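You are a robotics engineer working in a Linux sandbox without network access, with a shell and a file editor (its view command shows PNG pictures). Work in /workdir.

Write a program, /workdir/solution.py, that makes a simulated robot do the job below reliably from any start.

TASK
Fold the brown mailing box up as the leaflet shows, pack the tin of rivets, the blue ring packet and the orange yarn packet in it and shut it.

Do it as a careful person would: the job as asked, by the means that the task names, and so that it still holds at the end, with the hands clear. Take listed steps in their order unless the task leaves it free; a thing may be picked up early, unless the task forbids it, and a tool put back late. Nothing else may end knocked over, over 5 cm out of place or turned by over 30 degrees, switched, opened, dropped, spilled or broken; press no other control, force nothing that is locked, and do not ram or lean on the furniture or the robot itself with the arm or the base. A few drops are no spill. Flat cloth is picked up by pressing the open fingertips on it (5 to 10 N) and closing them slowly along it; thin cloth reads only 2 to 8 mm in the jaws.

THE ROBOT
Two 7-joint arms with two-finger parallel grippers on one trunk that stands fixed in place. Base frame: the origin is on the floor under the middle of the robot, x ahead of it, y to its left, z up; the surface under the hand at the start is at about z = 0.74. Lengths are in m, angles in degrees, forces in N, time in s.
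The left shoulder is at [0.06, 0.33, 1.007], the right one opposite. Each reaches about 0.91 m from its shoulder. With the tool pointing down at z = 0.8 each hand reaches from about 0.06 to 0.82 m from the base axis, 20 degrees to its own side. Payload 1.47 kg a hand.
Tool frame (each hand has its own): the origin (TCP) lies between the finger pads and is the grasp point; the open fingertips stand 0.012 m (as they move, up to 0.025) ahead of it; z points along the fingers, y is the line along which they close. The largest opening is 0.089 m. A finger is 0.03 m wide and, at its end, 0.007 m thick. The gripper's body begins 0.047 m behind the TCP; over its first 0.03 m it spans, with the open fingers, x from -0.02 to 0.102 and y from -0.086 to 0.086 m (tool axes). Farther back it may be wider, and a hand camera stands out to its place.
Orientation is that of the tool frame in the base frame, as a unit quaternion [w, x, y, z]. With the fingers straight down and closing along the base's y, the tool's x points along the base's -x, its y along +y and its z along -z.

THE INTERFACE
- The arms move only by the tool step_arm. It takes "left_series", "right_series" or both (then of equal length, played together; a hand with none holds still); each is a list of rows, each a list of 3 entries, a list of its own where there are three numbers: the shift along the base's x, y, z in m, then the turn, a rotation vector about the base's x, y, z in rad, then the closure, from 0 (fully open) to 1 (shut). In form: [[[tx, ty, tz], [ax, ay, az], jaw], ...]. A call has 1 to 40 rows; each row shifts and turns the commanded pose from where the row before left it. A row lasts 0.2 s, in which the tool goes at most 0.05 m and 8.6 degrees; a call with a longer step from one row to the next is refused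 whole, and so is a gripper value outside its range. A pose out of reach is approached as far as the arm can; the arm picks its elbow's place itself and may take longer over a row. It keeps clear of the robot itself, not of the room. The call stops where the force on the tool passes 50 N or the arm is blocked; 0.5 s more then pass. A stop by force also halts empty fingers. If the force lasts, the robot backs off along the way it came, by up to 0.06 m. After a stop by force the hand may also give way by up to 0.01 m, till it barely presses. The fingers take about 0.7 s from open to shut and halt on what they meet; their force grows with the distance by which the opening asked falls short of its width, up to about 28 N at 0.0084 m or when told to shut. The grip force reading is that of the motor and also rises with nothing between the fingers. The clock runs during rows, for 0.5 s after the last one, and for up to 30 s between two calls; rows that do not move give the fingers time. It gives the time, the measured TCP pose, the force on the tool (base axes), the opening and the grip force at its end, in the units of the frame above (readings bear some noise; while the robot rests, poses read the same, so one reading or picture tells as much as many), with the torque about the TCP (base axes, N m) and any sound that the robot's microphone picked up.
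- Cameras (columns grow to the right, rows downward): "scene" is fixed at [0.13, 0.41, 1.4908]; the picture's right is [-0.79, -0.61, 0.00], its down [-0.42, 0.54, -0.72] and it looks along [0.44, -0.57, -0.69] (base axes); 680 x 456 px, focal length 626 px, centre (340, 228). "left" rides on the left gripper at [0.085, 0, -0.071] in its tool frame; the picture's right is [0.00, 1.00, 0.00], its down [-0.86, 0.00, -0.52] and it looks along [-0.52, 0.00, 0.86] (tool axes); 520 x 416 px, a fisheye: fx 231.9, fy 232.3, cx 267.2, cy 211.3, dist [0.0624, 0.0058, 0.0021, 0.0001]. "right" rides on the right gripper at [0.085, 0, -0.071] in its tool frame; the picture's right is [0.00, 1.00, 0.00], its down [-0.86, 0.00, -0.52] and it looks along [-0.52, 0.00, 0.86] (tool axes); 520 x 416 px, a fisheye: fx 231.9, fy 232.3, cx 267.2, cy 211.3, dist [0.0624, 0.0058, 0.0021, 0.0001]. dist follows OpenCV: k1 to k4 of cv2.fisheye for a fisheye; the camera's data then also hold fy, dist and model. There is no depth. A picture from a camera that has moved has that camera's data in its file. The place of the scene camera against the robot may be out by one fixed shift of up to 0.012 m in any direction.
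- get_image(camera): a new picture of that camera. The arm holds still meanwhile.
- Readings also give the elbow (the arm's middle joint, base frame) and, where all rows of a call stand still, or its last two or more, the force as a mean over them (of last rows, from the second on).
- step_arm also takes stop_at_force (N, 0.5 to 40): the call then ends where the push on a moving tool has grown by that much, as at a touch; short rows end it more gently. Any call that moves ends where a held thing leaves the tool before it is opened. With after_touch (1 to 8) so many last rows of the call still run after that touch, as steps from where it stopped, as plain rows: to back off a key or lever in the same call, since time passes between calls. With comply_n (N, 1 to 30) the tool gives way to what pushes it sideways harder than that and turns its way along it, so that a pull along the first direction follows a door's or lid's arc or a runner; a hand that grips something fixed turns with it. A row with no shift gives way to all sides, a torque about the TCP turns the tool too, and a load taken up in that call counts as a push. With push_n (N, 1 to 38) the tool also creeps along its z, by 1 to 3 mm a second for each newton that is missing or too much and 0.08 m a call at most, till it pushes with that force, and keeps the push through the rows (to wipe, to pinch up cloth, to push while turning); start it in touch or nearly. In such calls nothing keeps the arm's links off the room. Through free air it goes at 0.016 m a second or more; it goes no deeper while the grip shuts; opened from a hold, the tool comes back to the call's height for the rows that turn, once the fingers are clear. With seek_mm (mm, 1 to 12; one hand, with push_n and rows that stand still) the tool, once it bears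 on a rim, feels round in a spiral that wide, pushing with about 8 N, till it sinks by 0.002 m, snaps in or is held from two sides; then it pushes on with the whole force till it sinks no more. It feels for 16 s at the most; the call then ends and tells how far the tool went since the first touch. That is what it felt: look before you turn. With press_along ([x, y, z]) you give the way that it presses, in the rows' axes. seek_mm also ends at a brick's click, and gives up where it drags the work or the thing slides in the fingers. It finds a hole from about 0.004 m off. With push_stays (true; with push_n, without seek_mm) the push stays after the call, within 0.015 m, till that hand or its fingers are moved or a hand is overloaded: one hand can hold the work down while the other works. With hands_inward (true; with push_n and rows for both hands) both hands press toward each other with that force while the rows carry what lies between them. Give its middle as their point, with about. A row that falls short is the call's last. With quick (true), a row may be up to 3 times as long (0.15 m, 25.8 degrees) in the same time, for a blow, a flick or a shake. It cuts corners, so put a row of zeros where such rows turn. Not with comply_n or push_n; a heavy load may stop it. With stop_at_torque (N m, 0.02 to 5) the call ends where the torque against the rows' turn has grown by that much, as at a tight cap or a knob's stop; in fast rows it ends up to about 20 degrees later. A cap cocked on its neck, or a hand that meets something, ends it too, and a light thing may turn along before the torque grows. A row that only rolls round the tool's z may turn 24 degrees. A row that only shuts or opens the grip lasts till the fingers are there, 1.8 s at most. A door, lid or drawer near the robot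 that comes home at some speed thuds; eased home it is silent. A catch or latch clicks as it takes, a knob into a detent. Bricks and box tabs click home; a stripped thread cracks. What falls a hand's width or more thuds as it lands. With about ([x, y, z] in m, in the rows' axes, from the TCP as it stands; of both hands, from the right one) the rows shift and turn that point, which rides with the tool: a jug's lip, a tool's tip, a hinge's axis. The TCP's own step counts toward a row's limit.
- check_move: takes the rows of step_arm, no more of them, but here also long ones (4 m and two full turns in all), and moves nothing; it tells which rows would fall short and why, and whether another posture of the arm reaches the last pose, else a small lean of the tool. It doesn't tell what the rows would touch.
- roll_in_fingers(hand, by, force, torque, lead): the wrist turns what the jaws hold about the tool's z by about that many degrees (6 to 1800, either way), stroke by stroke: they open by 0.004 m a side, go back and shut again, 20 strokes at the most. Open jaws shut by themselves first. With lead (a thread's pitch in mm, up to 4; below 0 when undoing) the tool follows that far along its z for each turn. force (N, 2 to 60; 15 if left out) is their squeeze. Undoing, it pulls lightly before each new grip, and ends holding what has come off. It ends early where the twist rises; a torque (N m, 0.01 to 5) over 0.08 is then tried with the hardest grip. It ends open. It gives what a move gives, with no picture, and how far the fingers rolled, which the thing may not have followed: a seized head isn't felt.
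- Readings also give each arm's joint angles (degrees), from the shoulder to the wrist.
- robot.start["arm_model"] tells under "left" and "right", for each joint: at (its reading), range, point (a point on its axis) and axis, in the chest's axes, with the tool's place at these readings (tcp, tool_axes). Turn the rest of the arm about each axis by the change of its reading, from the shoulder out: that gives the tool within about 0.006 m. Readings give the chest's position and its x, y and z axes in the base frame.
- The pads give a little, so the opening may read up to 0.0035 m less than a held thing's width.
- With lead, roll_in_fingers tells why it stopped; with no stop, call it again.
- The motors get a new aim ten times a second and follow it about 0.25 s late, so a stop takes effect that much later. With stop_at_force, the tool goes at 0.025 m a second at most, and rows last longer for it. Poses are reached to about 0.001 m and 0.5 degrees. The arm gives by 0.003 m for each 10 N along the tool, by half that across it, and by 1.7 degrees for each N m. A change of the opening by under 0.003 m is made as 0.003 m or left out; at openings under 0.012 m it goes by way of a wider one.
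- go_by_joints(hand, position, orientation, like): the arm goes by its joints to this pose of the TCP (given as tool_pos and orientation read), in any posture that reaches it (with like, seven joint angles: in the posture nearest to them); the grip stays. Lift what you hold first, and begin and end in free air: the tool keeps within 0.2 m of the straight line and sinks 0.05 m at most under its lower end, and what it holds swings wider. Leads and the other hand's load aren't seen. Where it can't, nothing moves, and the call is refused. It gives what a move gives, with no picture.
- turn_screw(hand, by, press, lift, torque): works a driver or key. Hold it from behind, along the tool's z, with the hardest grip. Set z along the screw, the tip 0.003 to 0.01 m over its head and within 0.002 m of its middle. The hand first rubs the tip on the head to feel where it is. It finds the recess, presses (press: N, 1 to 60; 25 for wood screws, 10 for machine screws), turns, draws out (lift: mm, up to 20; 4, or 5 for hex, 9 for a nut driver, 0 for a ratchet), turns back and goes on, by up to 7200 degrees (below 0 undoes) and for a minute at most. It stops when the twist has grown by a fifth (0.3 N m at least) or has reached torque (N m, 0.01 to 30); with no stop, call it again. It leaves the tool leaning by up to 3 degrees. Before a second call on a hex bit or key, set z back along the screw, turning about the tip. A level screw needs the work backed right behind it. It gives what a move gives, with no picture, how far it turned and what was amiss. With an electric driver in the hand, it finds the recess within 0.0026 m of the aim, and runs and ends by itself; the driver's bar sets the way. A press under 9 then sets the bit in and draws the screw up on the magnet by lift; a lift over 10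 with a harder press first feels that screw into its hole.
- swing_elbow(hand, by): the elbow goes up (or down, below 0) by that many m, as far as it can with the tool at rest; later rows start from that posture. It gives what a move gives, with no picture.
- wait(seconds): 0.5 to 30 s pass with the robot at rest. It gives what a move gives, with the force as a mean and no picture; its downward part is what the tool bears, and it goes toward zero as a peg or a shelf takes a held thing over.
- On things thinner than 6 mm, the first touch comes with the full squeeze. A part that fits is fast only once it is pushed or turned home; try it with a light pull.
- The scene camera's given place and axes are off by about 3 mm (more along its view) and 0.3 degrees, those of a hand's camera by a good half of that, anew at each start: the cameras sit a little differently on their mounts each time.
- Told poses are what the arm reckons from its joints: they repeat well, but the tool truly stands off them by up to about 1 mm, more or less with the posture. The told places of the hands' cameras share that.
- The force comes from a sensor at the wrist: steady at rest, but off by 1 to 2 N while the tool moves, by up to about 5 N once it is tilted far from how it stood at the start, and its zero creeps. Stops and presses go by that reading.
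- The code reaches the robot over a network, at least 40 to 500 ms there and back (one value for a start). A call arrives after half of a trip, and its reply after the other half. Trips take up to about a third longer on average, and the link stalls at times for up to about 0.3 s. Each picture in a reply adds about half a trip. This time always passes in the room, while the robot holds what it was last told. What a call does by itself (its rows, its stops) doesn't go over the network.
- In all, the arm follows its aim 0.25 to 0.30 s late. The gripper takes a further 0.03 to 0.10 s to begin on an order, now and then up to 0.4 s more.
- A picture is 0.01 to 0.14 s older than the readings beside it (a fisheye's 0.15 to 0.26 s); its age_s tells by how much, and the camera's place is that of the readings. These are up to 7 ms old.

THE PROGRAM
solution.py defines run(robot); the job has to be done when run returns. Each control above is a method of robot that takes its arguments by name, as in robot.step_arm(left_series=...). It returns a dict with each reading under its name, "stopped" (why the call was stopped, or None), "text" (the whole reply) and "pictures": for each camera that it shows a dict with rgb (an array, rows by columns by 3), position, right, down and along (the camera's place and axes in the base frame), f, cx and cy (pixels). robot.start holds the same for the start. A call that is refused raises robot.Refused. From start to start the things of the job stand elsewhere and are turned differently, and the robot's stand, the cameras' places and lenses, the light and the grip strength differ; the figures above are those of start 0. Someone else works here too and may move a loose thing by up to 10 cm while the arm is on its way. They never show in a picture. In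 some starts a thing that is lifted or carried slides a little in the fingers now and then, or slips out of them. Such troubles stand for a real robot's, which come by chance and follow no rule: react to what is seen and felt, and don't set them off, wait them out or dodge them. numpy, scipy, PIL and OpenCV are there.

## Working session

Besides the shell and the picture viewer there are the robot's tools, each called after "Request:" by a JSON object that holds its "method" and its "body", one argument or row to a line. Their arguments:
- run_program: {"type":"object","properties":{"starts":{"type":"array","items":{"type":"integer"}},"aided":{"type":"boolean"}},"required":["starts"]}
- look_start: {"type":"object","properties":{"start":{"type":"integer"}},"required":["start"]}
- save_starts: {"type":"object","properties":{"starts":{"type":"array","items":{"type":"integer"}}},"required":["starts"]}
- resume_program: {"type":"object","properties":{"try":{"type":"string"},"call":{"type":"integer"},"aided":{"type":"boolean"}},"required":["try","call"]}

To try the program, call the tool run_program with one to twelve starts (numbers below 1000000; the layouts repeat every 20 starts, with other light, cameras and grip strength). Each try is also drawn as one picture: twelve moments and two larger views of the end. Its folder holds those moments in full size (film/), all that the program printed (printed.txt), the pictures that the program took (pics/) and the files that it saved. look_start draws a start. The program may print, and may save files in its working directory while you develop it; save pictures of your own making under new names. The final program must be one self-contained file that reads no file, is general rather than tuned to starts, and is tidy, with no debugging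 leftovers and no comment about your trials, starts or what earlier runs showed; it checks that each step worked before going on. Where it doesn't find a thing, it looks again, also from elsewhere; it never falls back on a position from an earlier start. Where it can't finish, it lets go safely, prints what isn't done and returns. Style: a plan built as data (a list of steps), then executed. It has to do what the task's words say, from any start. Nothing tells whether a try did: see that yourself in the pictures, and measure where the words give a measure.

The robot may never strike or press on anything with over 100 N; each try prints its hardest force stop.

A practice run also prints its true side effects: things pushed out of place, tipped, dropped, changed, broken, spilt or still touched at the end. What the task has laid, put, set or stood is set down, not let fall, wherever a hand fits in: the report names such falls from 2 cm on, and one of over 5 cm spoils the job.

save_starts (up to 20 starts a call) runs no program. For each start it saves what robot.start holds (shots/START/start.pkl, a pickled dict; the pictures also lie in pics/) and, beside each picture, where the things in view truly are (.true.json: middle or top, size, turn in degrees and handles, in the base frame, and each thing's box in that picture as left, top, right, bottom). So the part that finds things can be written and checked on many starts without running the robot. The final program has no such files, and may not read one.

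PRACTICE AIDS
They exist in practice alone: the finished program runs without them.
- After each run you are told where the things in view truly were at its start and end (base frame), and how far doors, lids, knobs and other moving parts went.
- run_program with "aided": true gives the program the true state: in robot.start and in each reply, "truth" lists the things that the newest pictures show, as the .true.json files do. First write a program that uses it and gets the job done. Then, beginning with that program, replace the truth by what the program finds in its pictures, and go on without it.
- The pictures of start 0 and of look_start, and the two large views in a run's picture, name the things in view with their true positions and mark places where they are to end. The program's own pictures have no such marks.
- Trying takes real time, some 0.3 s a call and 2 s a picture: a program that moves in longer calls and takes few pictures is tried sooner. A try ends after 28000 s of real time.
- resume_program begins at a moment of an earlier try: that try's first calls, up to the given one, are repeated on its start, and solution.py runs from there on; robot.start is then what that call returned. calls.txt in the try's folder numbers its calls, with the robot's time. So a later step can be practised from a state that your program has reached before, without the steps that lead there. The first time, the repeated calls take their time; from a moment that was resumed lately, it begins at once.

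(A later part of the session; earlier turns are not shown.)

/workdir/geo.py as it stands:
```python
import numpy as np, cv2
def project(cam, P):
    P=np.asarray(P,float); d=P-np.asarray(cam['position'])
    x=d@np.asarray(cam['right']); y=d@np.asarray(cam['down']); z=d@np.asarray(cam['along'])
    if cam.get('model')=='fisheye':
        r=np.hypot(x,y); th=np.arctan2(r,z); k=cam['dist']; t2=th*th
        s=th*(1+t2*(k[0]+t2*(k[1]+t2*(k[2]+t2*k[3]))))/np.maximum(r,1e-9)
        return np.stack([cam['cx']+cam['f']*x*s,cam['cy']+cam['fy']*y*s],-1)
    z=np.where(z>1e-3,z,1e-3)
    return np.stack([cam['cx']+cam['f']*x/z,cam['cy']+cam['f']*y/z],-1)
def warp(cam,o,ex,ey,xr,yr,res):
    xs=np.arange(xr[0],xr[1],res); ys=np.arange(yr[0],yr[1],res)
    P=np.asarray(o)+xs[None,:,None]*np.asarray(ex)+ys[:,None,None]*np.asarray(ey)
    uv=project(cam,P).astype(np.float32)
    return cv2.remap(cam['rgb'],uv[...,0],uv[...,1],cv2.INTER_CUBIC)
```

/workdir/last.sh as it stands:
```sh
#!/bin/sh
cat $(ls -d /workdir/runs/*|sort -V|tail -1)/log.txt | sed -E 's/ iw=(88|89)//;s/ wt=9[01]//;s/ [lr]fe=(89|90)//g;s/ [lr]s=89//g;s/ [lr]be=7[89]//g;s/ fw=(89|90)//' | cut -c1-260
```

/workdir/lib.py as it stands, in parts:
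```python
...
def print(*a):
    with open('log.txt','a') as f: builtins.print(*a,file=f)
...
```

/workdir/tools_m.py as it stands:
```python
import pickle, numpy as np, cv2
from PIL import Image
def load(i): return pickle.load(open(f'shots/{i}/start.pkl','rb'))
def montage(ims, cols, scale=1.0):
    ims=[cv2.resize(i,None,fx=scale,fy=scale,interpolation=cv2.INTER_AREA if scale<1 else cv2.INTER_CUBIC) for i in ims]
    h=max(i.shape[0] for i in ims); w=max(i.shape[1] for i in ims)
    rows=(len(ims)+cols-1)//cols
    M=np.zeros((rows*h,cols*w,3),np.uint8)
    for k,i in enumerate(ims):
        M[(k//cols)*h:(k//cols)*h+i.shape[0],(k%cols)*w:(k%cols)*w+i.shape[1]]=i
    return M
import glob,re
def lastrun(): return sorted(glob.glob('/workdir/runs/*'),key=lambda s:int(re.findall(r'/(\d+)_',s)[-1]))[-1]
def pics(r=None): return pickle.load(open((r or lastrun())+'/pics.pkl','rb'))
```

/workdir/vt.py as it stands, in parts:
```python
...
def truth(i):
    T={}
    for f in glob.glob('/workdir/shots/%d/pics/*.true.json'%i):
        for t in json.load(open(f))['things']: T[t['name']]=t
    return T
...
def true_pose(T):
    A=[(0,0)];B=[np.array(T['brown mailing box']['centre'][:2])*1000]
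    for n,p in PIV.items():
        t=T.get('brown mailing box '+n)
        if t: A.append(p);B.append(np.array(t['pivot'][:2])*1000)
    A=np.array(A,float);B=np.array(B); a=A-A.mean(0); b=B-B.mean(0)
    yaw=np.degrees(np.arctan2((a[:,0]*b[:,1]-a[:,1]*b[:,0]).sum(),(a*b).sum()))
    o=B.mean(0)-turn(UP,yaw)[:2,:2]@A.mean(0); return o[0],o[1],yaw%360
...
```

View /workdir/start0/pics/000_scene.png

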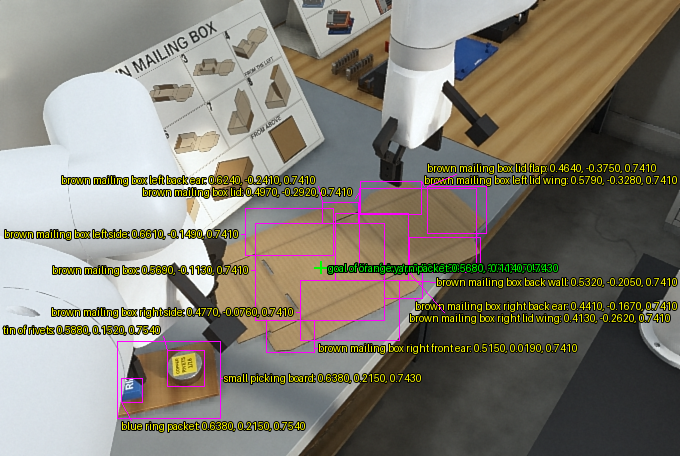

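```bash
cd /workdir; python survey.py | cut -c1-260; python - <<'E'
exec(open('vt.py').read())
for i in range(20):
    T=truth(i); print(i,np.round(true_pose(T)), [ (np.round(t['centre'][:2],3),t['yaw']) for n,t in T.items() if 'board' in n])
E
```

```text
0 blue [0.64 0.22] -38 | board [0.64 0.22] -38 | box [ 0.57 -0.11] 158 | orange [0.69 0.28] -38 | rivet [0.59 0.15] -38
1 blue [0.46 0.17] 139 | board [0.46 0.17] 139 | box [ 0.47 -0.19] -151 | orange [0.41 0.11] 139 | rivet [0.51 0.23] 139 | t-shi [0.51 0.43] 0
2 blue [0.42 0.13] -112 | board [0.42 0.13] -112 | box [ 0.47 -0.22] 163 | orange [0.49 0.1 ] -112 | rivet [0.35 0.16] -112 | t-shi [0.51 0.38] 0
3 blue [0.58 0.04] -88 | board [0.58 0.04] -88 | box [ 0.42 -0.26] -177 | orange [0.66 0.05] -88 | rivet [0.5  0.04] -88 | t-shi [0.51 0.33] 0
4 blue [0.57 0.09] -40 | board [0.57 0.09] -40 | box [ 0.66 -0.26] -173 | orange [0.62 0.15] -40 | rivet [0.52 0.03] -40 | t-shi [0.66 0.43] 0
5 blue [0.46 0.07] -116 | board [0.46 0.07] -116 | box [ 0.41 -0.26] 148 | orange [0.53 0.03] -116 | rivet [0.38 0.1 ] -116 | t-shi [0.51 0.33] 0
6 blue [0.56 0.23] 73 | board [0.56 0.23] 73 | box [ 0.54 -0.17] -129 | orange [0.49 0.26] 73 | rivet [0.64 0.21] 73
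7 blue [0.45 0.16] 36 | board [0.45 0.16] 36 | box [ 0.41 -0.2 ] 147 | orange [0.41 0.22] 36 | rivet [0.5 0.1] 36
8 blue [0.57 0.07] 95 | board [0.57 0.07] 95 | box [ 0.62 -0.35] -176 | orange [0.49 0.06] 95 | rivet [0.65 0.08] 95 | t-shi [0.61 0.33] 0
9 blue [0.44 0.28] -78 | board [0.44 0.28] -78 | box [ 0.4  -0.05] 178 | leafl [ 0.7  -0.09] -94 | orange [0.52 0.29] -78 | rivet [0.37 0.26] -78
10 blue [0.47 0.14] 78 | board [0.47 0.14] 78 | box [ 0.48 -0.21] -169 | orange [0.39 0.16] 78 | rivet [0.55 0.12] 78
11 blue [0.59 0.26] 72 | box [ 0.52 -0.07] 146 | orange [0.52 0.28] 72 | rivet [0.67 0.24] 72
12 blue [0.47 0.25] 151 | box [ 0.46 -0.08] 178 | orange [0.43 0.18] 151 | rivet [0.51 0.32] 151
13 blue [0.59 0.13] 145 | board [0.59 0.13] 145 | box [ 0.58 -0.32] 175 | orange [0.54 0.06] 145 | rivet [0.63 0.2 ] 145 | t-shi [0.61 0.38] 0
14 blue [0.58 0.2 ] -89 | box [ 0.5  -0.15] -180 | orange [0.66 0.2 ] -89 | rivet [0.5 0.2] -89
15 blue [0.38 0.18] 146 | board [0.38 0.18] 146 | box [ 0.42 -0.18] 148 | orange [0.33 0.11] 146 | rivet [0.42 0.25] 146
16 blue [0.51 0.1 ] 99 | box [ 0.5  -0.24] -169 | orange [0.43 0.09] 99 | rivet [0.59 0.12] 99
17 blue [0.53 0.1 ] -8 | board [0.53 0.1 ] -8 | box [ 0.56 -0.28] -159 | orange [0.54 0.18] -8 | rivet [0.52 0.02] -8
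18 blue [0.54 0.12] 77 | board [0.54 0.12] 77 | box [ 0.62 -0.19] 169 | orange [0.46 0.14] 77 | rivet [0.61 0.1 ] 77 | t-shi [0.56 0.38] 0
19 blue [0.63 0.12] -97 | board [0.63 0.12] -97 | box [ 0.51 -0.18] -179 | orange [0.71 0.11] -97 | rivet [0.56 0.13] -97 | t-shi [0.61 0.48] 0
dict_keys(['time_s', 'things'])
{'brown mailing box': [0.153, 0.153, 0.003], 'tin of rivets': [0.047, 0.047, 0.017], 'brown mailing box inside': [0.126, 0.116], 'blue ring packet': [0.052, 0.04, 0.017], 'orange yarn packet': [0.048, 0.042, 0.017], 'small picking board': [0.09, 0.24, 0.006], 
{('blue ring packet', (0.052, 0.04, 0.017)), ('orange yarn packet', (0.048, 0.042, 0.017)), ('tin of rivets', (0.047, 0.047, 0.017)), ('small picking board', (0.09, 0.24, 0.006))}
0 [ 569. -113.  158.] [(array([0.64, 0.21]), -38.0)]
1 [ 467. -189.  209.] [(array([0.46, 0.17]), 139.0)]
2 [ 471. -219.  164.] [(array([0.42, 0.13]), -112.0)]
3 [ 424. -256.  183.] [(array([0.58, 0.04]), -88.0)]
4 [ 665. -262.  187.] [(array([0.57, 0.09]), -40.0)]
5 [ 414. -255.  148.] [(array([0.46, 0.07]), -116.0)]
6 [ 542. -166.  231.] [(array([0.56, 0.23]), 73.0)]
7 [ 410. -202.  147.] [(array([0.45, 0.16]), 36.0)]
8 [ 619. -349.  184.] [(array([0.57, 0.07]), 95.0)]
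9 [402. -54. 178.] [(array([0.44, 0.28]), -78.0)]
10 [ 481. -214.  191.] [(array([0.47, 0.14]), 78.0)]
11 [524. -74. 146.] []
12 [461. -75. 178.] []
13 [ 576. -316.  175.] [(array([0.59, 0.13]), 145.0)]
14 [ 496. -154.  180.] []
15 [ 416. -178.  148.] [(array([0.38, 0.18]), 146.0)]
16 [ 503. -243.  191.] []
17 [ 561. -275.  201.] [(array([0.53, 0.1 ]), -8.0)]
18 [ 623. -187.  169.] [(array([0.54, 0.12]), 77.0)]
19 [ 511. -177.  181.] [(array([0.63, 0.12]), -97.0)]
```

View /workdir/v/a.png

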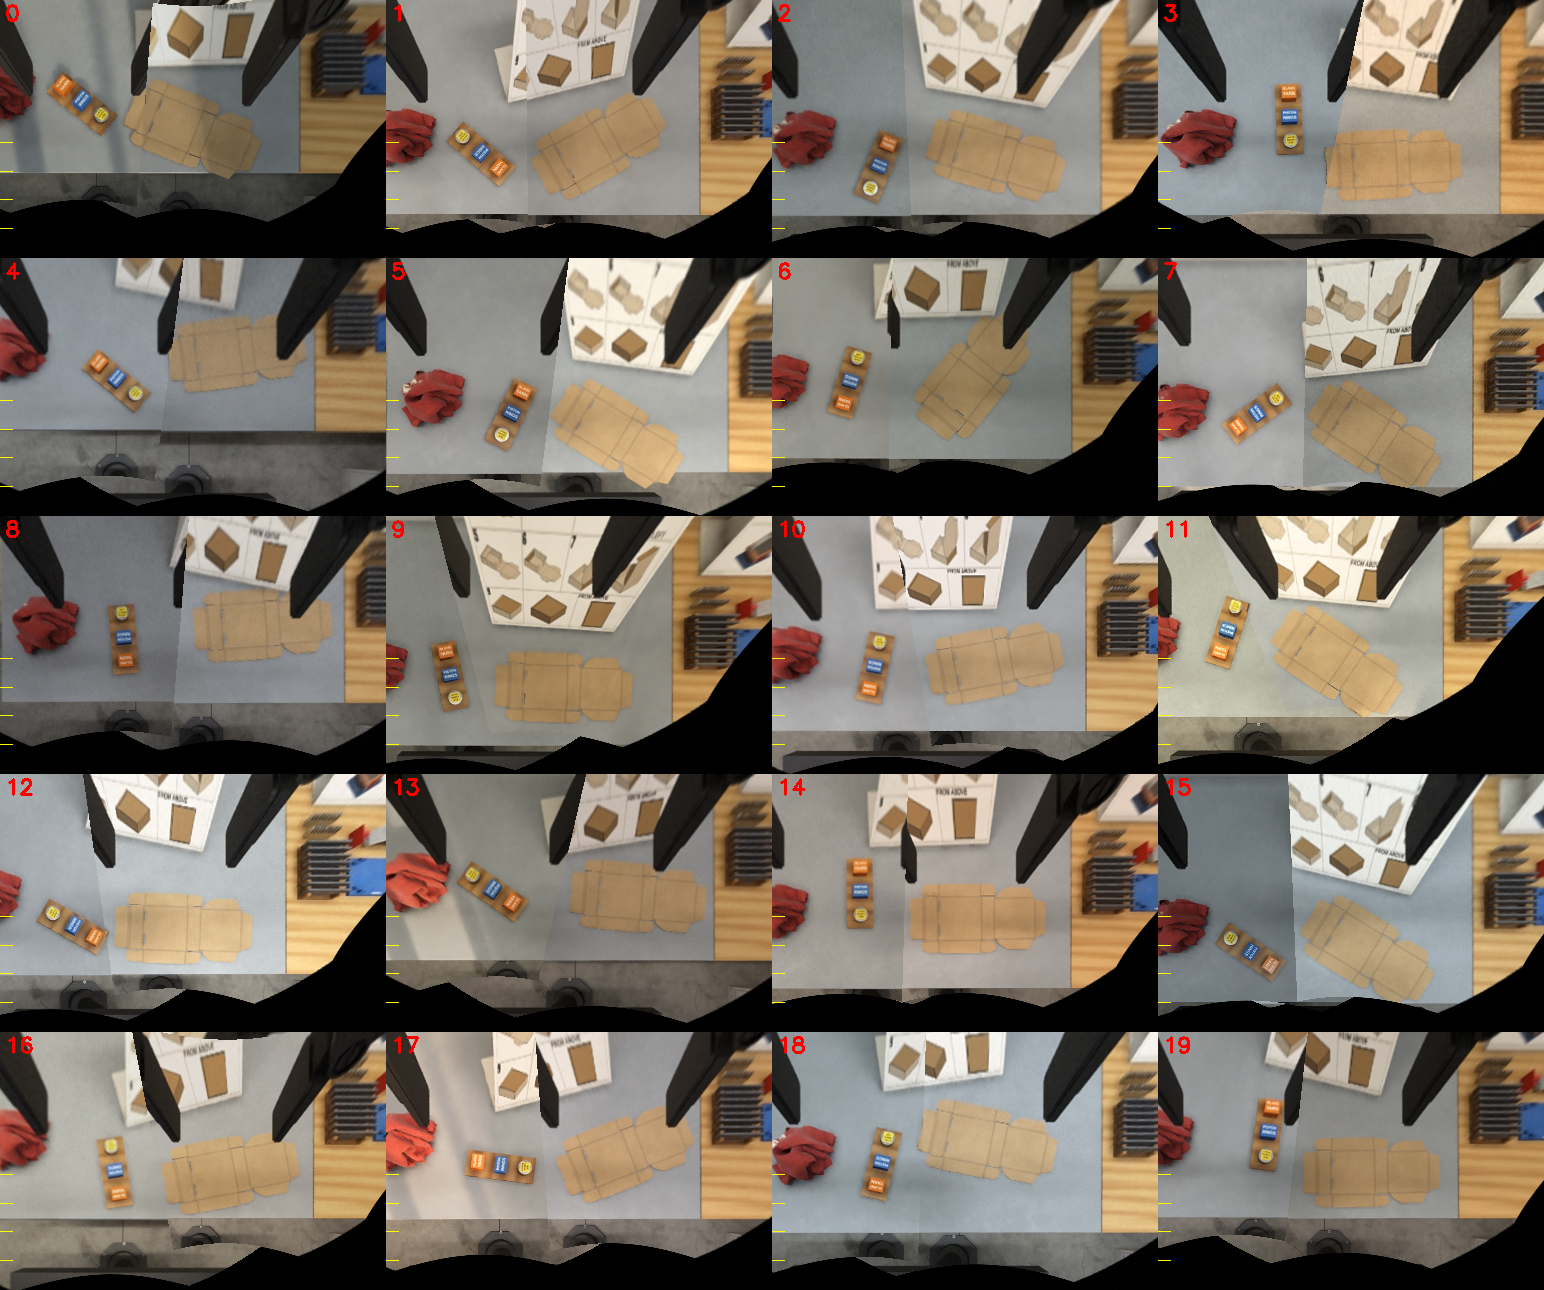

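```bash
cd /workdir; cut -c1-190 runs/023_start14/log.txt | head -40; echo; cut -c1-200 runs/036_start14/log.txt | sed -E 's/ iw=(88|89)//;s/ wt=9[01]//;s/ [lr]fe=(89|90)//g;s/ [lr]s=89//g;s/ [lr]be=7[89]//g;s/ fw=(89|90)//' | head -40; tail -22 runs/023_start14/solution.py; tail -12 runs/024_start14/solution.py;  tail -16 runs/030_start14/solution.py; tail -16 runs/031_start14/solution.py; tail -14 runs/032_start14/solution.py
```

```text
jump right [ 24. -14.  -0. 144.  -0.  50. 114.] 0.0000 [27.5, -14.0, -3.7, 144.4, -1.2, 49.6, 114.6] []
jump left [ 35.  21.   5. 107.  24.  40. 112.] 0.0001 [35.5, 21.0, 4.2, 107.4, 24.5, 40.0, 111.9] []
  hold [ 6.7 -6.7 24.3] [-3.   3.4 20.1]
== hold @5 t16 l[ -2.1 -16.1   7.9] F[-2.6  3.8 19.5] r[100.   27.8 130.3] F[-0.2 -0.3 -0.5] box [-2.  2.  1.] -180.0 t0
  lift a0.0 [119.8  11.8   0.5] [ 8.3 -0.9  7.3] N8.3 T-7.3 [0. 0.] -180.0 -0.0 0.0 0.0 [-3.2  3.4 19.7] cl27
  lift a0.0 [119.5  11.7   0.5] [12.2  0.8  0.9] N12.2 T-0.9 [0. 0.] -180.0 0.1 0.0 0.0 [-6.8  1.2 22.5] cl23
  lift a5.6 [118.   12.8   5.2] [12.7 -1.2 -0.8] N12.6 T2.0 [-1.  0.] -179.0 6.1 0.0 0.0 [-10.5   0.8  23.8] cl21
  lift a11.9 [116.9  12.7  10.1] [15.2  1.1 -0.8] N14.7 T3.9 [-1.  0.] -179.0 12.4 0.0 0.0 [-10.3  -0.9  25.6] cl20
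  lift a22.7 [113.8  13.2  18.2] [15.6  0.5  1.8] N15.1 T4.4 [-1.  0.] -179.0 23.7 0.0 0.0 [-11.5   0.7  24.5] cl22
  lift a32.8 [109.8  13.1  25.2] [15.  -0.2  4.5] N15.0 T4.3 [-1.  0.] -179.0 33.8 0.0 0.0 [-11.5  -0.6  25.9] cl24
  lift a42.9 [104.4  13.   31.4] [14.6  2.6  8.4] N16.4 T3.8 [-1.  0.] -179.0 44.3 0.0 0.0 [-10.9   0.2  26.1] cl26
lifted     t29 l[ -1.1 -18.    7.5] F[-0.3 -3.6 26.5] r[97.  12.1  7.1] F[-0.6  0.2 -0.3] box [-1.  0.  1.] -179.0 t0 rs=19.2
over       t35 l[ -0.4 -17.9   7.5] F[-0.9 -3.2 26.4] r[21.  34.6 34.2] F[ 4.  -0.5  0.2] box [0. 0. 1.] -179.0 t0 rs=130
held       t43 l[ -0.5 -17.7   7.5] F[-0.9 -2.9 26.1] r[20.6 34.8 34.3] F[ 3.3 -0.1  0.1] box [0. 0. 1.] -179.0 t0 rs=130.4
free       t47 l[ -0.5 -17.7   7.5] F[-0.8 -3.  26.2] r[73.9 34.4 84.8] F[-0.4  0.  -0.7] box [0. 0. 1.] -179.0 t0 rs=76.8
== near @19 t47 l[ -0.5 -17.7   7.5] F[-0.8 -3.  26.2] r[73.9 34.4 84.8] F[-0.4  0.  -0.7] box [0. 0. 1.] -179.0 t0 rs=76.8
  lift a2.7 [-120.3   12.2    2.9] [-7.1 -0.5  0.2] N7.1 T0.1 [0. 0.] -179.0 76.8 2.5 0.0 [-1.  -3.4 26.9] cl31
  lift a3.9 [-119.    12.9    3.9] [-14.4   0.6  -0.1] N14.4 T1.1 [0. 0.] -179.0 76.8 4.1 0.0 [ 9.4 -4.3 31.3] cl26
  lift a5.4 [-118.4   13.1    5.1] [-14.6   0.6  -1.2] N14.4 T2.6 [ 1. -0.] -179.0 76.8 5.8 0.0 [ 7.7  1.2 25.7] cl28
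  lift a14.2 [-116.8   13.3   11.8] [-14.7  -0.3  -0.1] N14.2 T3.7 [ 1. -0.] -179.0 76.8 14.7 0.0 [12.6 -2.6 28.5] cl28
  lift a21.8 [-114.8   13.4   17.5] [-14.8   0.7   1.2] N14.2 T4.4 [ 1. -0.] -179.0 76.8 22.4 0.0 [ 9.2  2.2 24.4] cl30
  lift a31.8 [-111.1   13.3   24.5] [-14.1   1.1   3.3] N13.7 T4.6 [ 1. -0.] -180.0 76.8 32.4 0.0 [12.8 -1.5 27.5] cl29
  lift a41.9 [-105.9   13.3   30.9] [-12.4  -0.6   5.3] N12.8 T4.3 [ 1. -0.] -180.0 76.8 43.1 0.0 [10.7  0.7 25.3] cl29
lifted     t59 l[  0.6 -18.    7.6] F[-1.   5.9 15.5] r[-96.8  12.6   6.7] F[-0.3  0.1  0.1] box [ 1. -0.  1.] -180.0 t0 ls=16.1 rs=76.8
over       t65 l[  0.8 -19.4   7.8] F[ 1.3  3.4 16.9] r[-21.6  34.7  36.2] F[-4.6  0.5  0.5] box [ 2. -2.  1.] 180.0 t0 ls=125.9 rs=76.8
held       t73 l[  1.  -19.6   7.8] F[ 1.8  3.3 17.1] r[-21.2  34.6  36.1] F[-3.9  0.3  0.6] box [ 2. -2.  1.] 180.0 t0 ls=126.4 rs=76.8
free       t77 l[  0.9 -19.8   7.8] F[ 1.6  3.3 16.5] r[-74.   35.   84.3] F[-0.3 -0.3 -0.6] box [ 2. -2.  1.] 180.0 t0 ls=74.3 rs=76.8
== far @33 t77 l[ -1.1 -17.8   7.8] F[ 1.6  3.3 16.5] r[-76.   37.   84.3] F[-0.3 -0.3 -0.6] box [0. 0. 1.] 180.0 t0 ls=74.3 rs=76.8

[-55.3, 60.8, 75.5, 84.8, 141.7, -71.2, -159.5] [49.9, 40.7, -2.7, 74.7, 22.6, 51.1, 121.9]
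jump right [ 0. 32.  2. 84.  1. 86. 95.] 0.0001 [1.0, 32.3, 1.4, 83.1, 1.2, 86.8, 94.8] []
  hold [ 2.5 -3.1 15.7] [ 2.2 -1.5 17.5]
held       t501 l[ -3.3 171.9   7.6] F[ 2.2 -0.8 17.1] r[-14.5 221.8  15.8] F[-3.5  0.2  2. ] box [-2.  2.  2.] 177.0 t0 lf=65 llw=159 rlw=99
free       t505 l[ -3.3 171.9   7.6] F[ 2.  -0.2 16.7] r[-86.9 222.1 117.7] F[-0.8 -0.8 -0.5] box [-2.  2.  2.] 177.0 t0 lf=65 llw=94 rlw=99
[2.7, 34.2, 0.0, 82.2, 2.3, 85.5, 95.2]
== wings @215 t511 l[ -0.9   3.5 120.9] F[ 0.2  0.4 -0.2] r[ -0.4 300.  130.6] F[-0.4 -0.5  0.1] box [0. 0. 2.] 177.0 t0 lf=65 llw=94 rlw=99
  hold [ 5.8 -3.6 18.5] [ 1.2  0.6 14.8]
pinch 2.9  t520 l[ -3.2 -22.7   7.6] F[ 1.1  0.7 15. ] r[ -0.3 268.4  10.8] F[-0.6  2.1 -0.2] box [-1. -0.  1.] 177.0 t0 lf=65 llw=94 rlw=99
raised     t524 l[ -3.3 -22.5  11.6] F[ 3.5 -1.3 21.6] r[ -0.4 135.8 185.5] F[-3.4  0.  -4.4] box [-1. -0.  9.] 176.0 t6 lf=40 lid=54 llw=94 rlw=99
back       t526 l[ -3.3 -22.1   7.8] F[ 0.1  1.2 14.8] r[ -1.4 236.3 105.6] F[-1.6 -3.3 -2.1] box [-2.  1.  1.] 177.0 t0 lf=52 lid=24 llw=94 rlw=99
free       t529 l[ -3.2 -22.1   7.8] F[-0.4  1.6 13.7] r[ -0.3 239.6 173.9] F[-0.3 -0.2 -0.4] box [-2.  1.  1.] 177.0 t0 bw=5 lf=53 lid=21 rlw=99
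== raised @227 t531 l[  -1.2 -108.5   91.3] F[ 0.3  0.9 -0.4] r[ -0.8 238.6 174.8] F[-0.8 -0.4 -0.2] box [0. 0. 1.] 177.0 t0 lf=53 lid=21 llw=94 rlw=99
        Hd=z*W-e*(Fd@e)*.75
        shift(b,{h:r*(u2-u)+(F-Fd)*SOFT,o:(H-Hd)*SOFT},step=0.004)
    return R,off,jaw
def side(b,s):
    e=V(s,0,0); Y=12
    R,off,jaw=lift_edge(b,'right',90,(76.5*s,Y),e,45,(1,6,13,22,32,42),15)
    H=b.F('left')-b.F0['left']; p=b.tip('right',off); c=cmd(b,'right',off)
    shift(b,{'right':V(s*128,Y,8)-c,'left':(H-V(0,0,20))*SOFT},step=0.005); b.state('lifted'); b.frame()
    R=ori(90,15,azi(e)); off=pad(R,e,62); Y=35
    b.go('right',[(132*s,Y,6)],R,off=off)
    b.go('right',[(s*x,Y,z) for x,z in ((120,7),(114,17),(106,26),(94,33),(80,36),(66,35),(56,32),(50,30))],off=off,step=0.007,still=2); b.state('over')
    wait(b,8); b.state('held')
    b.go('right',[(s*x,Y,z) for x,z in ((62,36),(80,39),(105,39))],off=off,step=0.008)
    b.go('right',(s*105,Y,80),off=off); b.state('free'); b.frame()
def run(robot):
    b=begin(robot)
    b.jump('right',(100,28,130),ori(90)); b.jump('left',(0,-60,130),HOLD['left'])
    hold(b,'left',(0,-18),26); mark(b,'hold'); b.frame()
    try:
        side(b,1); mark(b,'near')
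        side(b,-1); mark(b,'far')
    except SystemExit: pass
    b.go('right',[(0,74,85),(0,74,54)],R,0,off=(0,0,12.3),still=3); b.F0['right']=b.F('right'); b.state('above')
    for gap,z in ((88.8,47),(80,42),(72,37),(66,32)):
        b.go('right',(0,74,z),R,1-gap/88.8,off=(0,0,tipz(gap)),step=0.004,still=2); b.state('press %.0f'%(b.r['right_finger_gap']*1000),('right',))
def run(robot):
    b=begin(robot,'023','far')
    ear(b,'right',-1,1,75,138,ori(90)); b.frame()
    ear(b,'right',1,1,75,138,ori(90)); b.frame(); mark(b,'backears')
    b.go('left',[(0,-20,20),(0,-60,90)]); b.frame()
    press_ears(b); mark(b,'pressed'); b.frame()
    ear(b,'left',-1,-1,90,135,ori(270)); b.frame()
    ear(b,'left',1,-1,90,135,ori(270)); b.frame(); mark(b,'frontears')
    b.go('left',(0,-120,110),ori(270)); b.pic('left'); b.pic('right')
    return b.play({'left':w},**kw)
def lock(b):
    claw(b,[(-122,95,25,86),(-122,34,25,86)])
    for p in ((-100,37,25,78),(-80,38,25,62),(-79.5,34,20,50),(-79.5,24,15,46),(-79.5,16,10,37),(-79.5,11,5,26),(-79,9,0,18),(-78.5,9,0,10)):
        claw(b,[p],step=0.006,ang=3,still=2); b.state('g%.0f/%.0f f%.0f'%(p[3],b.r['left_finger_gap']*1000,b.r['left_finger_force']))
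    b.go('left',cmd(b,'left'),None,1,still=4); b.state('pinch %.1f'%(b.r['left_finger_gap']*1000))
def st(b,tag): b.state('%s g%.1f f%.0f'%(tag,b.r['left_finger_gap']*1000,b.r['left_finger_force']),('left',))
def run(robot):
    b=begin(robot,'029','locked'); b.sync('right')
    b.go('right',(0,79,100)); st(b,'r free')
    p=b.tip('left')
    b.go('left',p,None,1,still=2); st(b,'unload')
    for lean in (6,12,0,-8,0,6,12,0,-8,0,10,0):
        b.go('left',p+V(0,-1,-1),ori(180,lean,-90),1,ang=3,still=1); st(b,'lean%d'%lean)
        if b.r['left_finger_gap']<0.011: break
    b.pic('left')
    return b.play({'left':w},**kw)
def lock(b):
    claw(b,[(-122,95,25,86),(-122,34,25,86)])
    for p in ((-100,37,25,78),(-80,38,25,62),(-79.5,34,20,50),(-79.5,24,15,46),(-79.5,16,10,37),(-79.5,11,5,26),(-79,9,0,18),(-78.5,9,0,10)):
        claw(b,[p],step=0.006,ang=3,still=2); b.state('g%.0f/%.0f f%.0f'%(p[3],b.r['left_finger_gap']*1000,b.r['left_finger_force']))
    b.go('left',cmd(b,'left'),None,1,still=4); b.state('pinch %.1f'%(b.r['left_finger_gap']*1000))
def st(b,tag): b.state('%s g%.1f f%.0f'%(tag,b.r['left_finger_gap']*1000,b.r['left_finger_force']),('left',))
def run(robot):
    b=begin(robot,'029','locked'); b.sync('right'); b.sync('left'); b.robot.n=99
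    print(list(robot.start.keys()))
    p=b.tip('left')
    for g in (9,13,17,24,40):
        b.go('left',p,None,1-g/88.8,still=3); st(b,'open%d'%g); print(b.r['text'][-300:])
    b.pic('left')
    b.go('left',p+V(0,0,80),None); st(b,'up')
    b.pic('left')
    claw(b,[(-122,95,25,86),(-122,34,25,86)])
    for p in ((-100,37,25,78),(-80,38,25,62),(-79.5,34,20,50),(-79.5,24,15,46),(-79.5,16,10,37),(-79.5,11,5,26),(-79,9,0,18),(-78.5,9,0,10)):
        claw(b,[p],step=0.006,ang=3,still=2); b.state('g%.0f/%.0f f%.0f'%(p[3],b.r['left_finger_gap']*1000,b.r['left_finger_force']))
    b.go('left',cmd(b,'left'),None,1,still=4); b.state('pinch %.1f'%(b.r['left_finger_gap']*1000))
def st(b,tag): b.state('%s g%.1f f%.0f'%(tag,b.r['left_finger_gap']*1000,b.r['left_finger_force']),('left',))
def run(robot):
    b=begin(robot,'029','locked'); b.sync('right'); b.sync('left'); b.robot.n=106
    b.r={**b.r,**robot.start}; b.sync('right'); b.sync('left'); b.pic('left'); b.frame()
    R=ori(180)
    b.go('left',[(0,-70.5,70),(0,-70.5,53)],R,1,still=3); st(b,'above')
    for z in (48,45,42,39,36,33,30):
        b.go('left',(0,-70.5,z),R,1,step=0.003,still=1); st(b,'press%d'%z)
    b.go('left',(0,-70.5,90),R,1); st(b,'up')
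    b.pic('left'); mark(b,'seated')
```

```bash
cd /workdir; for r in 025 028 029; do echo "--- $r"; sed -n '/^def run/,$p' runs/${r}_start14/solution.py; done; echo; cut -c1-200 runs/025_start14/log.txt | sed -E 's/ t0//' | head -60; cut -c1-220 runs/029_start14/log.txt; cut -c1-200 runs/030_start14/log.txt
```

```text
--- 025
def run(robot):
    b=begin(robot,'024','backears')
    b.go('left',[(0,-20,20),(0,-100,90)]); b.frame()
    hold(b,'right',(0,25),20); b.frame()
    ear(b,'left',-1,-1,72,138,ori(270)); b.frame()
    ear(b,'left',1,-1,72,138,ori(270)); b.frame(); mark(b,'frontears')
    b.go('left',(0,-140,110),ori(180))
    front_first(b); b.frame(); mark(b,'frontup')
    b.go('right',[(0,25,20),(0,25,85)]); b.frame()
    press_ears(b); mark(b,'pressed')
    b.pic('left'); b.pic('right')
--- 028
def run(robot):
    b=begin(robot,'025','frontup'); b.frame()
    b.go('right',[(0,25,20),(0,25,85)]); b.frame()
    b.go('left',(0,-100,150),ori(270),1)
    press_ears(b,(46,42,38,34,30,26)); mark(b,'pressed'); b.frame(); b.pic('right')
    rollover(b); mark(b,'rolled')
    b.pic('left'); b.pic('right')
    b.go('left',[(0,-35,14),(0,-35,100)],step=0.02); b.state('free'); b.go('right',(0,79,100)); mark(b,'front')
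    b.pic('left')
--- 029
def run(robot):
    b=begin(robot,'028','pressed'); b.frame()
    crease_hook(b); mark(b,'hooked'); b.frame()
    lock(b); mark(b,'locked')
    b.pic('left'); b.pic('right')
    b.go('right',(0,79,100)); b.state('r free')
    b.go('left',cmd(b,'left'),None,0.6,still=3); b.go('left',(0,-73,100)); mark(b,'front')
    b.pic('left')

  hold [ 9.9  1.5 30. ] [-0.5 -1.7 17.9]
held       t115 l[-47.9 -58.3  31.5] F[ 0.3 -0.3  0. ] box [1. 0. 1.] 180.0 lbe=78.4 lfe=135.8 ls=72.4 rbe=79 rs=73.3
free       t117 l[ -61.6 -109.4   79.4] F[ 0.2 -0.3 -0.5] box [1. 0. 1.] 180.0 lbe=78.4 lfe=78.1 ls=70.6 rbe=79 rs=73.3
held       t127 l[ 47.6 -58.1  31.7] F[-0.2  0.1  0.2] box [-0.  1.  1.] 180.0 lbe=78.4 lfe=78.1 ls=70.6 rbe=79 rfe=137.3 rs=75.4
free       t129 l[  61.8 -109.6   79.9] F[-0.1  0.1 -0.1] box [-0.  1.  1.] 180.0 lbe=78.4 lfe=78.1 ls=70.6 rbe=79 rfe=78.9 rs=73.1
== frontears @53 t129 l[  61.8 -110.6   79.9] F[-0.1  0.1 -0.1] r[-1.6 24.6  8.1] F[-1.4 -1.6 16.4] box [0. 0. 1.] 180.0 lbe=78.4 lfe=78.1 ls=70.6 rbe=79 rfe=78.9 rs=73.1
  lift a0.0 [  -1.3 -170.7    0.1] [ 1.4 -7.6  4.6] N7.6 T-4.6 [0. 0.] 180.0 73.1 70.6 -0.0 [-0.8 -1.4 17.2] cl97
  lift a0.8 [  -0.9 -170.4    2. ] [-2.7 -6.3  0.2] N6.3 T-0.1 [0. 0.] 180.0 73.1 70.6 0.8 [ 2.3  3.6 21.1] cl95
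  lift a7.5 [  -1.1 -169.5   13.1] [ 0.8 -6.3  0.1] N6.3 T0.7 [0. 0.] 180.0 73.1 70.6 4.1 [ 0.3  4.1 18.4] cl94
  lift a18.3 [  -1.  -164.2   30.4] [ 0.6 -6.3  0.9] N6.3 T1.1 [0. 0.] 180.0 73.1 70.6 10.1 [ 1.1  4.2 20.5] cl92
  lift a28.5 [  -1.1 -156.4   45.9] [-1.  -4.7  0.8] N4.5 T1.5 [0. 0.] 180.0 73.1 70.6 17.4 [ 0.1  5.  20.2] cl87
  lift a37.6 [  -1.3 -146.7   58.5] [ 1.1 -5.6  2.2] N5.8 T1.7 [0. 0.] 180.0 73.1 70.6 25.0 [-0.   4.9 20.1] cl80
lifted     t145 l[   0.1 -149.5    7.7] F[-0.   0.4 -0.1] r[-1.7 24.8  8. ] F[-0.5  3.1 19.3] box [0. 0. 1.] 180.0 fw=7.7 iw=1 lbe=78.4 lfe=78 ls=70.6 rbe=79 rfe=78.9 rs=73.1 wt=2.2
front      t147 l[  -0.4 -136.7   19.7] F[ 1.9 -7.1  0.8] r[-1.6 24.8  8. ] F[-0.7  3.  19.1] box [0. 0. 1.] 180.0 fw=9.4 iw=1.4 lbe=78.4 lfe=78 ls=70.6 rbe=79 rfe=78.9 rs=73.1 wt=3
front      t148 l[  -1.  -121.8   48.3] F[ 2.6 -8.4  3.4] r[-1.7 24.8  8.1] F[-0.9  3.3 19.1] box [-1. -0.  1.] 180.0 fw=15.6 iw=14.4 lbe=78.4 lfe=78 ls=70.6 rbe=79 rfe=78.9 rs=73.1 wt=17.9
front      t149 l[ -0.7 -93.5  69.2] F[ 0.3 -2.6  1.3] r[-1.7 24.8  8.1] F[-0.6  2.8 19.5] box [-1. -0.  1.] 180.0 fw=26.1 iw=14.3 lbe=78.4 lfe=78 ls=70.6 rbe=79 rfe=78.9 rs=73.1 wt=43.1
front      t150 l[ -0.5 -59.4  80.5] F[-0.6 -1.6  1. ] r[-1.7 24.8  8.1] F[-0.6  2.9 19.5] box [-1. -0.  1.] 180.0 fw=46.8 iw=11.5 lbe=78.4 lfe=78 ls=70.6 rbe=79 rfe=78.9 rs=73.1 wt=53.9
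front      t151 l[ -0.4 -39.5  82. ] F[-0.6 -1.2  1.6] r[-1.7 24.8  8.1] F[-0.5  2.9 19.5] box [-1. -0.  1.] 180.0 fw=61.6 iw=10.5 lbe=78.4 lfe=78 ls=70.6 rbe=79 rfe=79.1 rs=73.1 wt=53.9
   CLEARANCE 12
front      t152 l[ -0.9 -25.3  80.2] F[ 2.1 -6.5  3.9] r[-1.7 24.9  8.6] F[-1.6  3.8 17.5] box [-1. -0.  1.] 180.0 fw=72.2 iw=10.2 lbe=78.4 lfe=83.9 ls=70.4 rbe=79 rfe=83.2 rs=72.8 wt=54.1
free       t160 l[  -0.2 -133.8  121.7] F[-0.2  0.3 -0.3] r[-1.6 24.7  8.1] F[-1.1  2.7 18.5] box [-1. -0.  1.] 180.0 fw=39 iw=1.4 lbe=78.3 lfe=78.1 ls=70.4 rbe=78.9 rfe=78.9 rs=72.8 wt=29.1
== frontup @71 t160 l[   0.8 -133.8  121.7] F[-0.2  0.3 -0.3] r[-0.6 24.7  8.1] F[-1.1  2.7 18.5] box [0. 0. 1.] 180.0 fw=39 iw=1.4 lbe=78.3 lfe=78.1 ls=70.4 rbe=78.9 rfe=78.9 rs=72.8 wt=29.1
press 90   t166 r[-2.2 79.2 34. ] F[-0.4  0.6  3.8] box [0. 0. 1.] 180.0 fw=38.7 iw=1.4 lbe=78.2 lfe=78 ls=77.1 rbe=78.9 rfe=78.9 rs=78.3 wt=29.1
     M [ 0.01 -0.05 -0.03]
press 82   t167 r[-2.6 78.9 31.3] F[-0.7  0.3  5.2] box [0. 0. 1.] 180.0 fw=35.4 iw=1.4 lbe=78.7 lfe=78.7 ls=84.9 rbe=79.2 rfe=81.1 rs=86.6 wt=29.1
     M [ 0.04 -0.06  0.01]
press 78   t168 r[-2.6 78.6 27.8] F[0.1 0.  6.6] box [0. 0. 2.] 180.0 fw=34.7 iw=1.4 lbe=79.1 lfe=87.5 ls=91.2 rbe=79.9 rfe=88.2 rs=92 wt=29.1
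     M [ 0.05 -0.1   0.  ]
press 78   t170 r[-4.8 78.6 25.3] F[-1.1  0.1  9.5] box [0. 0. 1.] 180.0 fw=34.7 iw=1.4 lbe=79.4 lfe=88.2 ls=92 rbe=80.6 rfe=88.2 rs=92 wt=29.1
     M [ 0.05  0.01 -0.01]
== pressed @77 t170 l[  -1.2 -133.8  121.1] F[-0.2  0.3  0.1] r[-4.8 78.6 25.3] F[-1.1  0.1  9.5] box [0. 0. 1.] 180.0 fw=34.7 iw=1.4 lbe=79.4 lfe=88.2 ls=92 rbe=80.6 rfe=88.2 rs=92 wt=29.1
hook       t185 l[ -0.2 -35.1  16.7] F[-1.   2.9  2.5] r[-2.7 78.5 20.5] F[ 2.7  0.4 13.3] box [-1. -0.  1.] 180.0 t0 fw=89 iw=52 lbe=79 lfe=90 ls=92 rbe=80 rfe=90 rs=92 wt=98
free       t194 l[  -0.2 -110.   109.2] F[ 0.5  0.5 -0.2] r[-3.  78.1 20.3] F[ 1.9 -0.2 12.5] box [-1. -0.  1.] -180.0 t0 fw=50 iw=28 lbe=79 lfe=89 ls=92 rbe=80 rfe=90 rs=92 wt=56
== hooked @84 t194 l[  -0.2 -110.   109.2] F[ 0.5  0.5 -0.2] r[-3.  78.1 20.3] F[ 1.9 -0.2 12.5] box [-1. -0.  1.] -180.0 t0 fw=50 iw=28 lbe=79 lfe=89 ls=92 rbe=80 rfe=90 rs=92 wt=56
g78/78 f0  t199 l[ -0.6 -61.1  44.9] F[-0.1  0.1 -0.6] r[-2.1 78.2 20.3] F[ 1.6 -0.5 12.3] box [-1.  0.  1.] -180.0 t0 fw=59 iw=28 lbe=79 lfe=89 ls=92 rbe=80 rfe=90 rs=92 wt=56
g62/62 f1  t201 l[ -0.8 -50.3  47.2] F[-0.8 -1.6  0.7] r[-2.1 78.2 20.3] F[ 1.7 -0.2 12.3] box [-1.  0.  1.] -180.0 t0 fw=86 iw=28 lbe=79 lfe=90 ls=92 rbe=80 rfe=90 rs=92 wt=56
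g50/50 f0  t202 l[ -0.4 -55.2  40.4] F[ 0.7 -0.5  0.7] r[-2.2 78.3 20.3] F[ 1.4 -0.1 12.2] box [-1.  0.  1.] -180.0 t0 fw=86 iw=30 lbe=80 lfe=90 ls=92 rbe=81 rfe=90 rs=92 wt=64
g46/46 f0  t204 l[ -0.5 -56.6  28.6] F[0.9 1.3 0.4] r[-2.5 78.3 20.3] F[ 1.4 -0.2 12.2] box [-1.  0.  1.] -180.0 t0 fw=87 iw=37 lbe=80 lfe=90 ls=92 rbe=81 rfe=90 rs=92 wt=75
g37/38 f1  t205 l[ -1.1 -61.4  19. ] F[-0.3  1.2  2. ] r[-2.5 78.3 20.5] F[ 1.5 -0.  12.6] box [-1.  0.  1.] -180.0 t0 fw=87 iw=47 lbe=80 lfe=90 ls=92 rbe=81 rfe=90 rs=92 wt=87
STOPPED stopped in row 4 (left hand): the held thing left the tool; the commanded pose is now the measured one
   NOTE ['stopped in row 4 (left hand): the held thing left the tool; the commanded pose is now the measured one']
g26/26 f1  t207 l[ -0.5 -65.5  13.6] F[-0.3  1.9  0.3] r[-2.5 78.6 21.8] F[-0.1  0.6  3.4] box [-1.  0.  1.] -180.0 t0 fw=88 iw=58 lbe=79 lfe=90 ls=91 rbe=80 rfe=90 rs=92 wt=94
g18/22 f10 t208 l[ -1.  -67.6  13.8] F[0.7 1.8 5. ] r[-2.9 78.6 22.1] F[-1.   0.3  3.2] box [-1.  0.  1.] -180.0 t0 fw=89 iw=61 lbe=79 lfe=90 ls=90 rbe=80 rfe=90 rs=92 wt=97
g10/20 f22 t209 l[ -0.6 -69.   13.7] F[0.9 3.  5.9] r[-2.9 78.4 22.2] F[-0.8  0.1  3.4] box [-1.  0.  1.] -180.0 t0 fw=88 iw=74 lbe=79 lfe=90 ls=90 rbe=80 rfe=90 rs=91 wt=89
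pinch 19.9 t211 l[ -0.7 -69.   13.7] F[1.  2.9 5.5] r[-2.9 78.4 22.2] F[-0.7  0.1  3.2] box [-1.  0.  1.] -180.0 t0 fw=88 iw=74 lbe=79 lfe=90 ls=90 rbe=80 rfe=90 rs=91 wt=88
== locked @94 t211 l[ -0.7 -69.   13.7] F[1.  2.9 5.5] r[-2.9 78.4 22.2] F[-0.7  0.1  3.2] box [-1.  0.  1.] -180.0 t0 fw=88 iw=74 lbe=79 lfe=90 ls=90 rbe=80 rfe=90 rs=91 wt=88
r free     t212 l[ -1.1 -69.7  13.8] F[0.3 2.2 5.6] r[ -3.   78.4 105.8] F[-0.  -0.4 -0.2] box [-1. -1.  1.] 180.0 t0 fw=88 iw=74 lbe=78 lfe=90 ls=89 rbe=79 rs=89 wt=88
== front @99 t216 l[  0.2 -73.6  99.4] F[ 0.1  0.1 -1.3] r[ -3.4  78.4 106.2] F[-0.4 -0.3 -0.3] box [ -0. -20.  62.] -180.0 t14 bw=2 fw=86 iw=56 lbe=78 lfe=89 lid=2 ls=87 rbe=79 rs=87 wt=72
r free g19.6 f21 t212 l[ -1.5 -69.9  13.7] F[0.7 2.6 5.3] box [-1. -1.  1.] 180.0 t0 fw=88 iw=74 lbe=78 lfe=90 ls=90 rbe=79 rfe=90 rs=90 wt=88
unload g19.6 f20 t213 l[ -1.7 -69.8  14.7] F[ 0.8 -0.3  2.4] box [-2. -1.  2.] 180.0 t0 fw=88 iw=75 lbe=78 lfe=90 ls=89 rbe=79 rfe=90 rs=89 wt=88
lean6 g12.0 f28 t215 l[ -2.4 -71.8  13.6] F[-0.2 -0.6  2.8] box [-2.  1.  2.] 180.0 t0 fw=90 iw=105 lbe=78 lfe=90 ls=88 rbe=79 rfe=90 rs=88 wt=71
lean12 g11.5 f28 t217 l[ -2.6 -71.3  14.2] F[ 1.  -0.7  3.7] box [-2.  2. 10.] 180.0 t7 bw=-1 fw=90 iw=105 lbe=78 lfe=90 ls=88 rbe=79 rfe=90 rs=88 wt=71
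lean0 g9.2 f22 t218 l[ -2.1 -71.5  13.8] F[-0.1  0.6  2.8] box [-2.  2.  2.] -180.0 t0 fw=90 iw=109 lbe=78 lfe=90 ls=88 rbe=79 rfe=90 rs=88 wt=71
```

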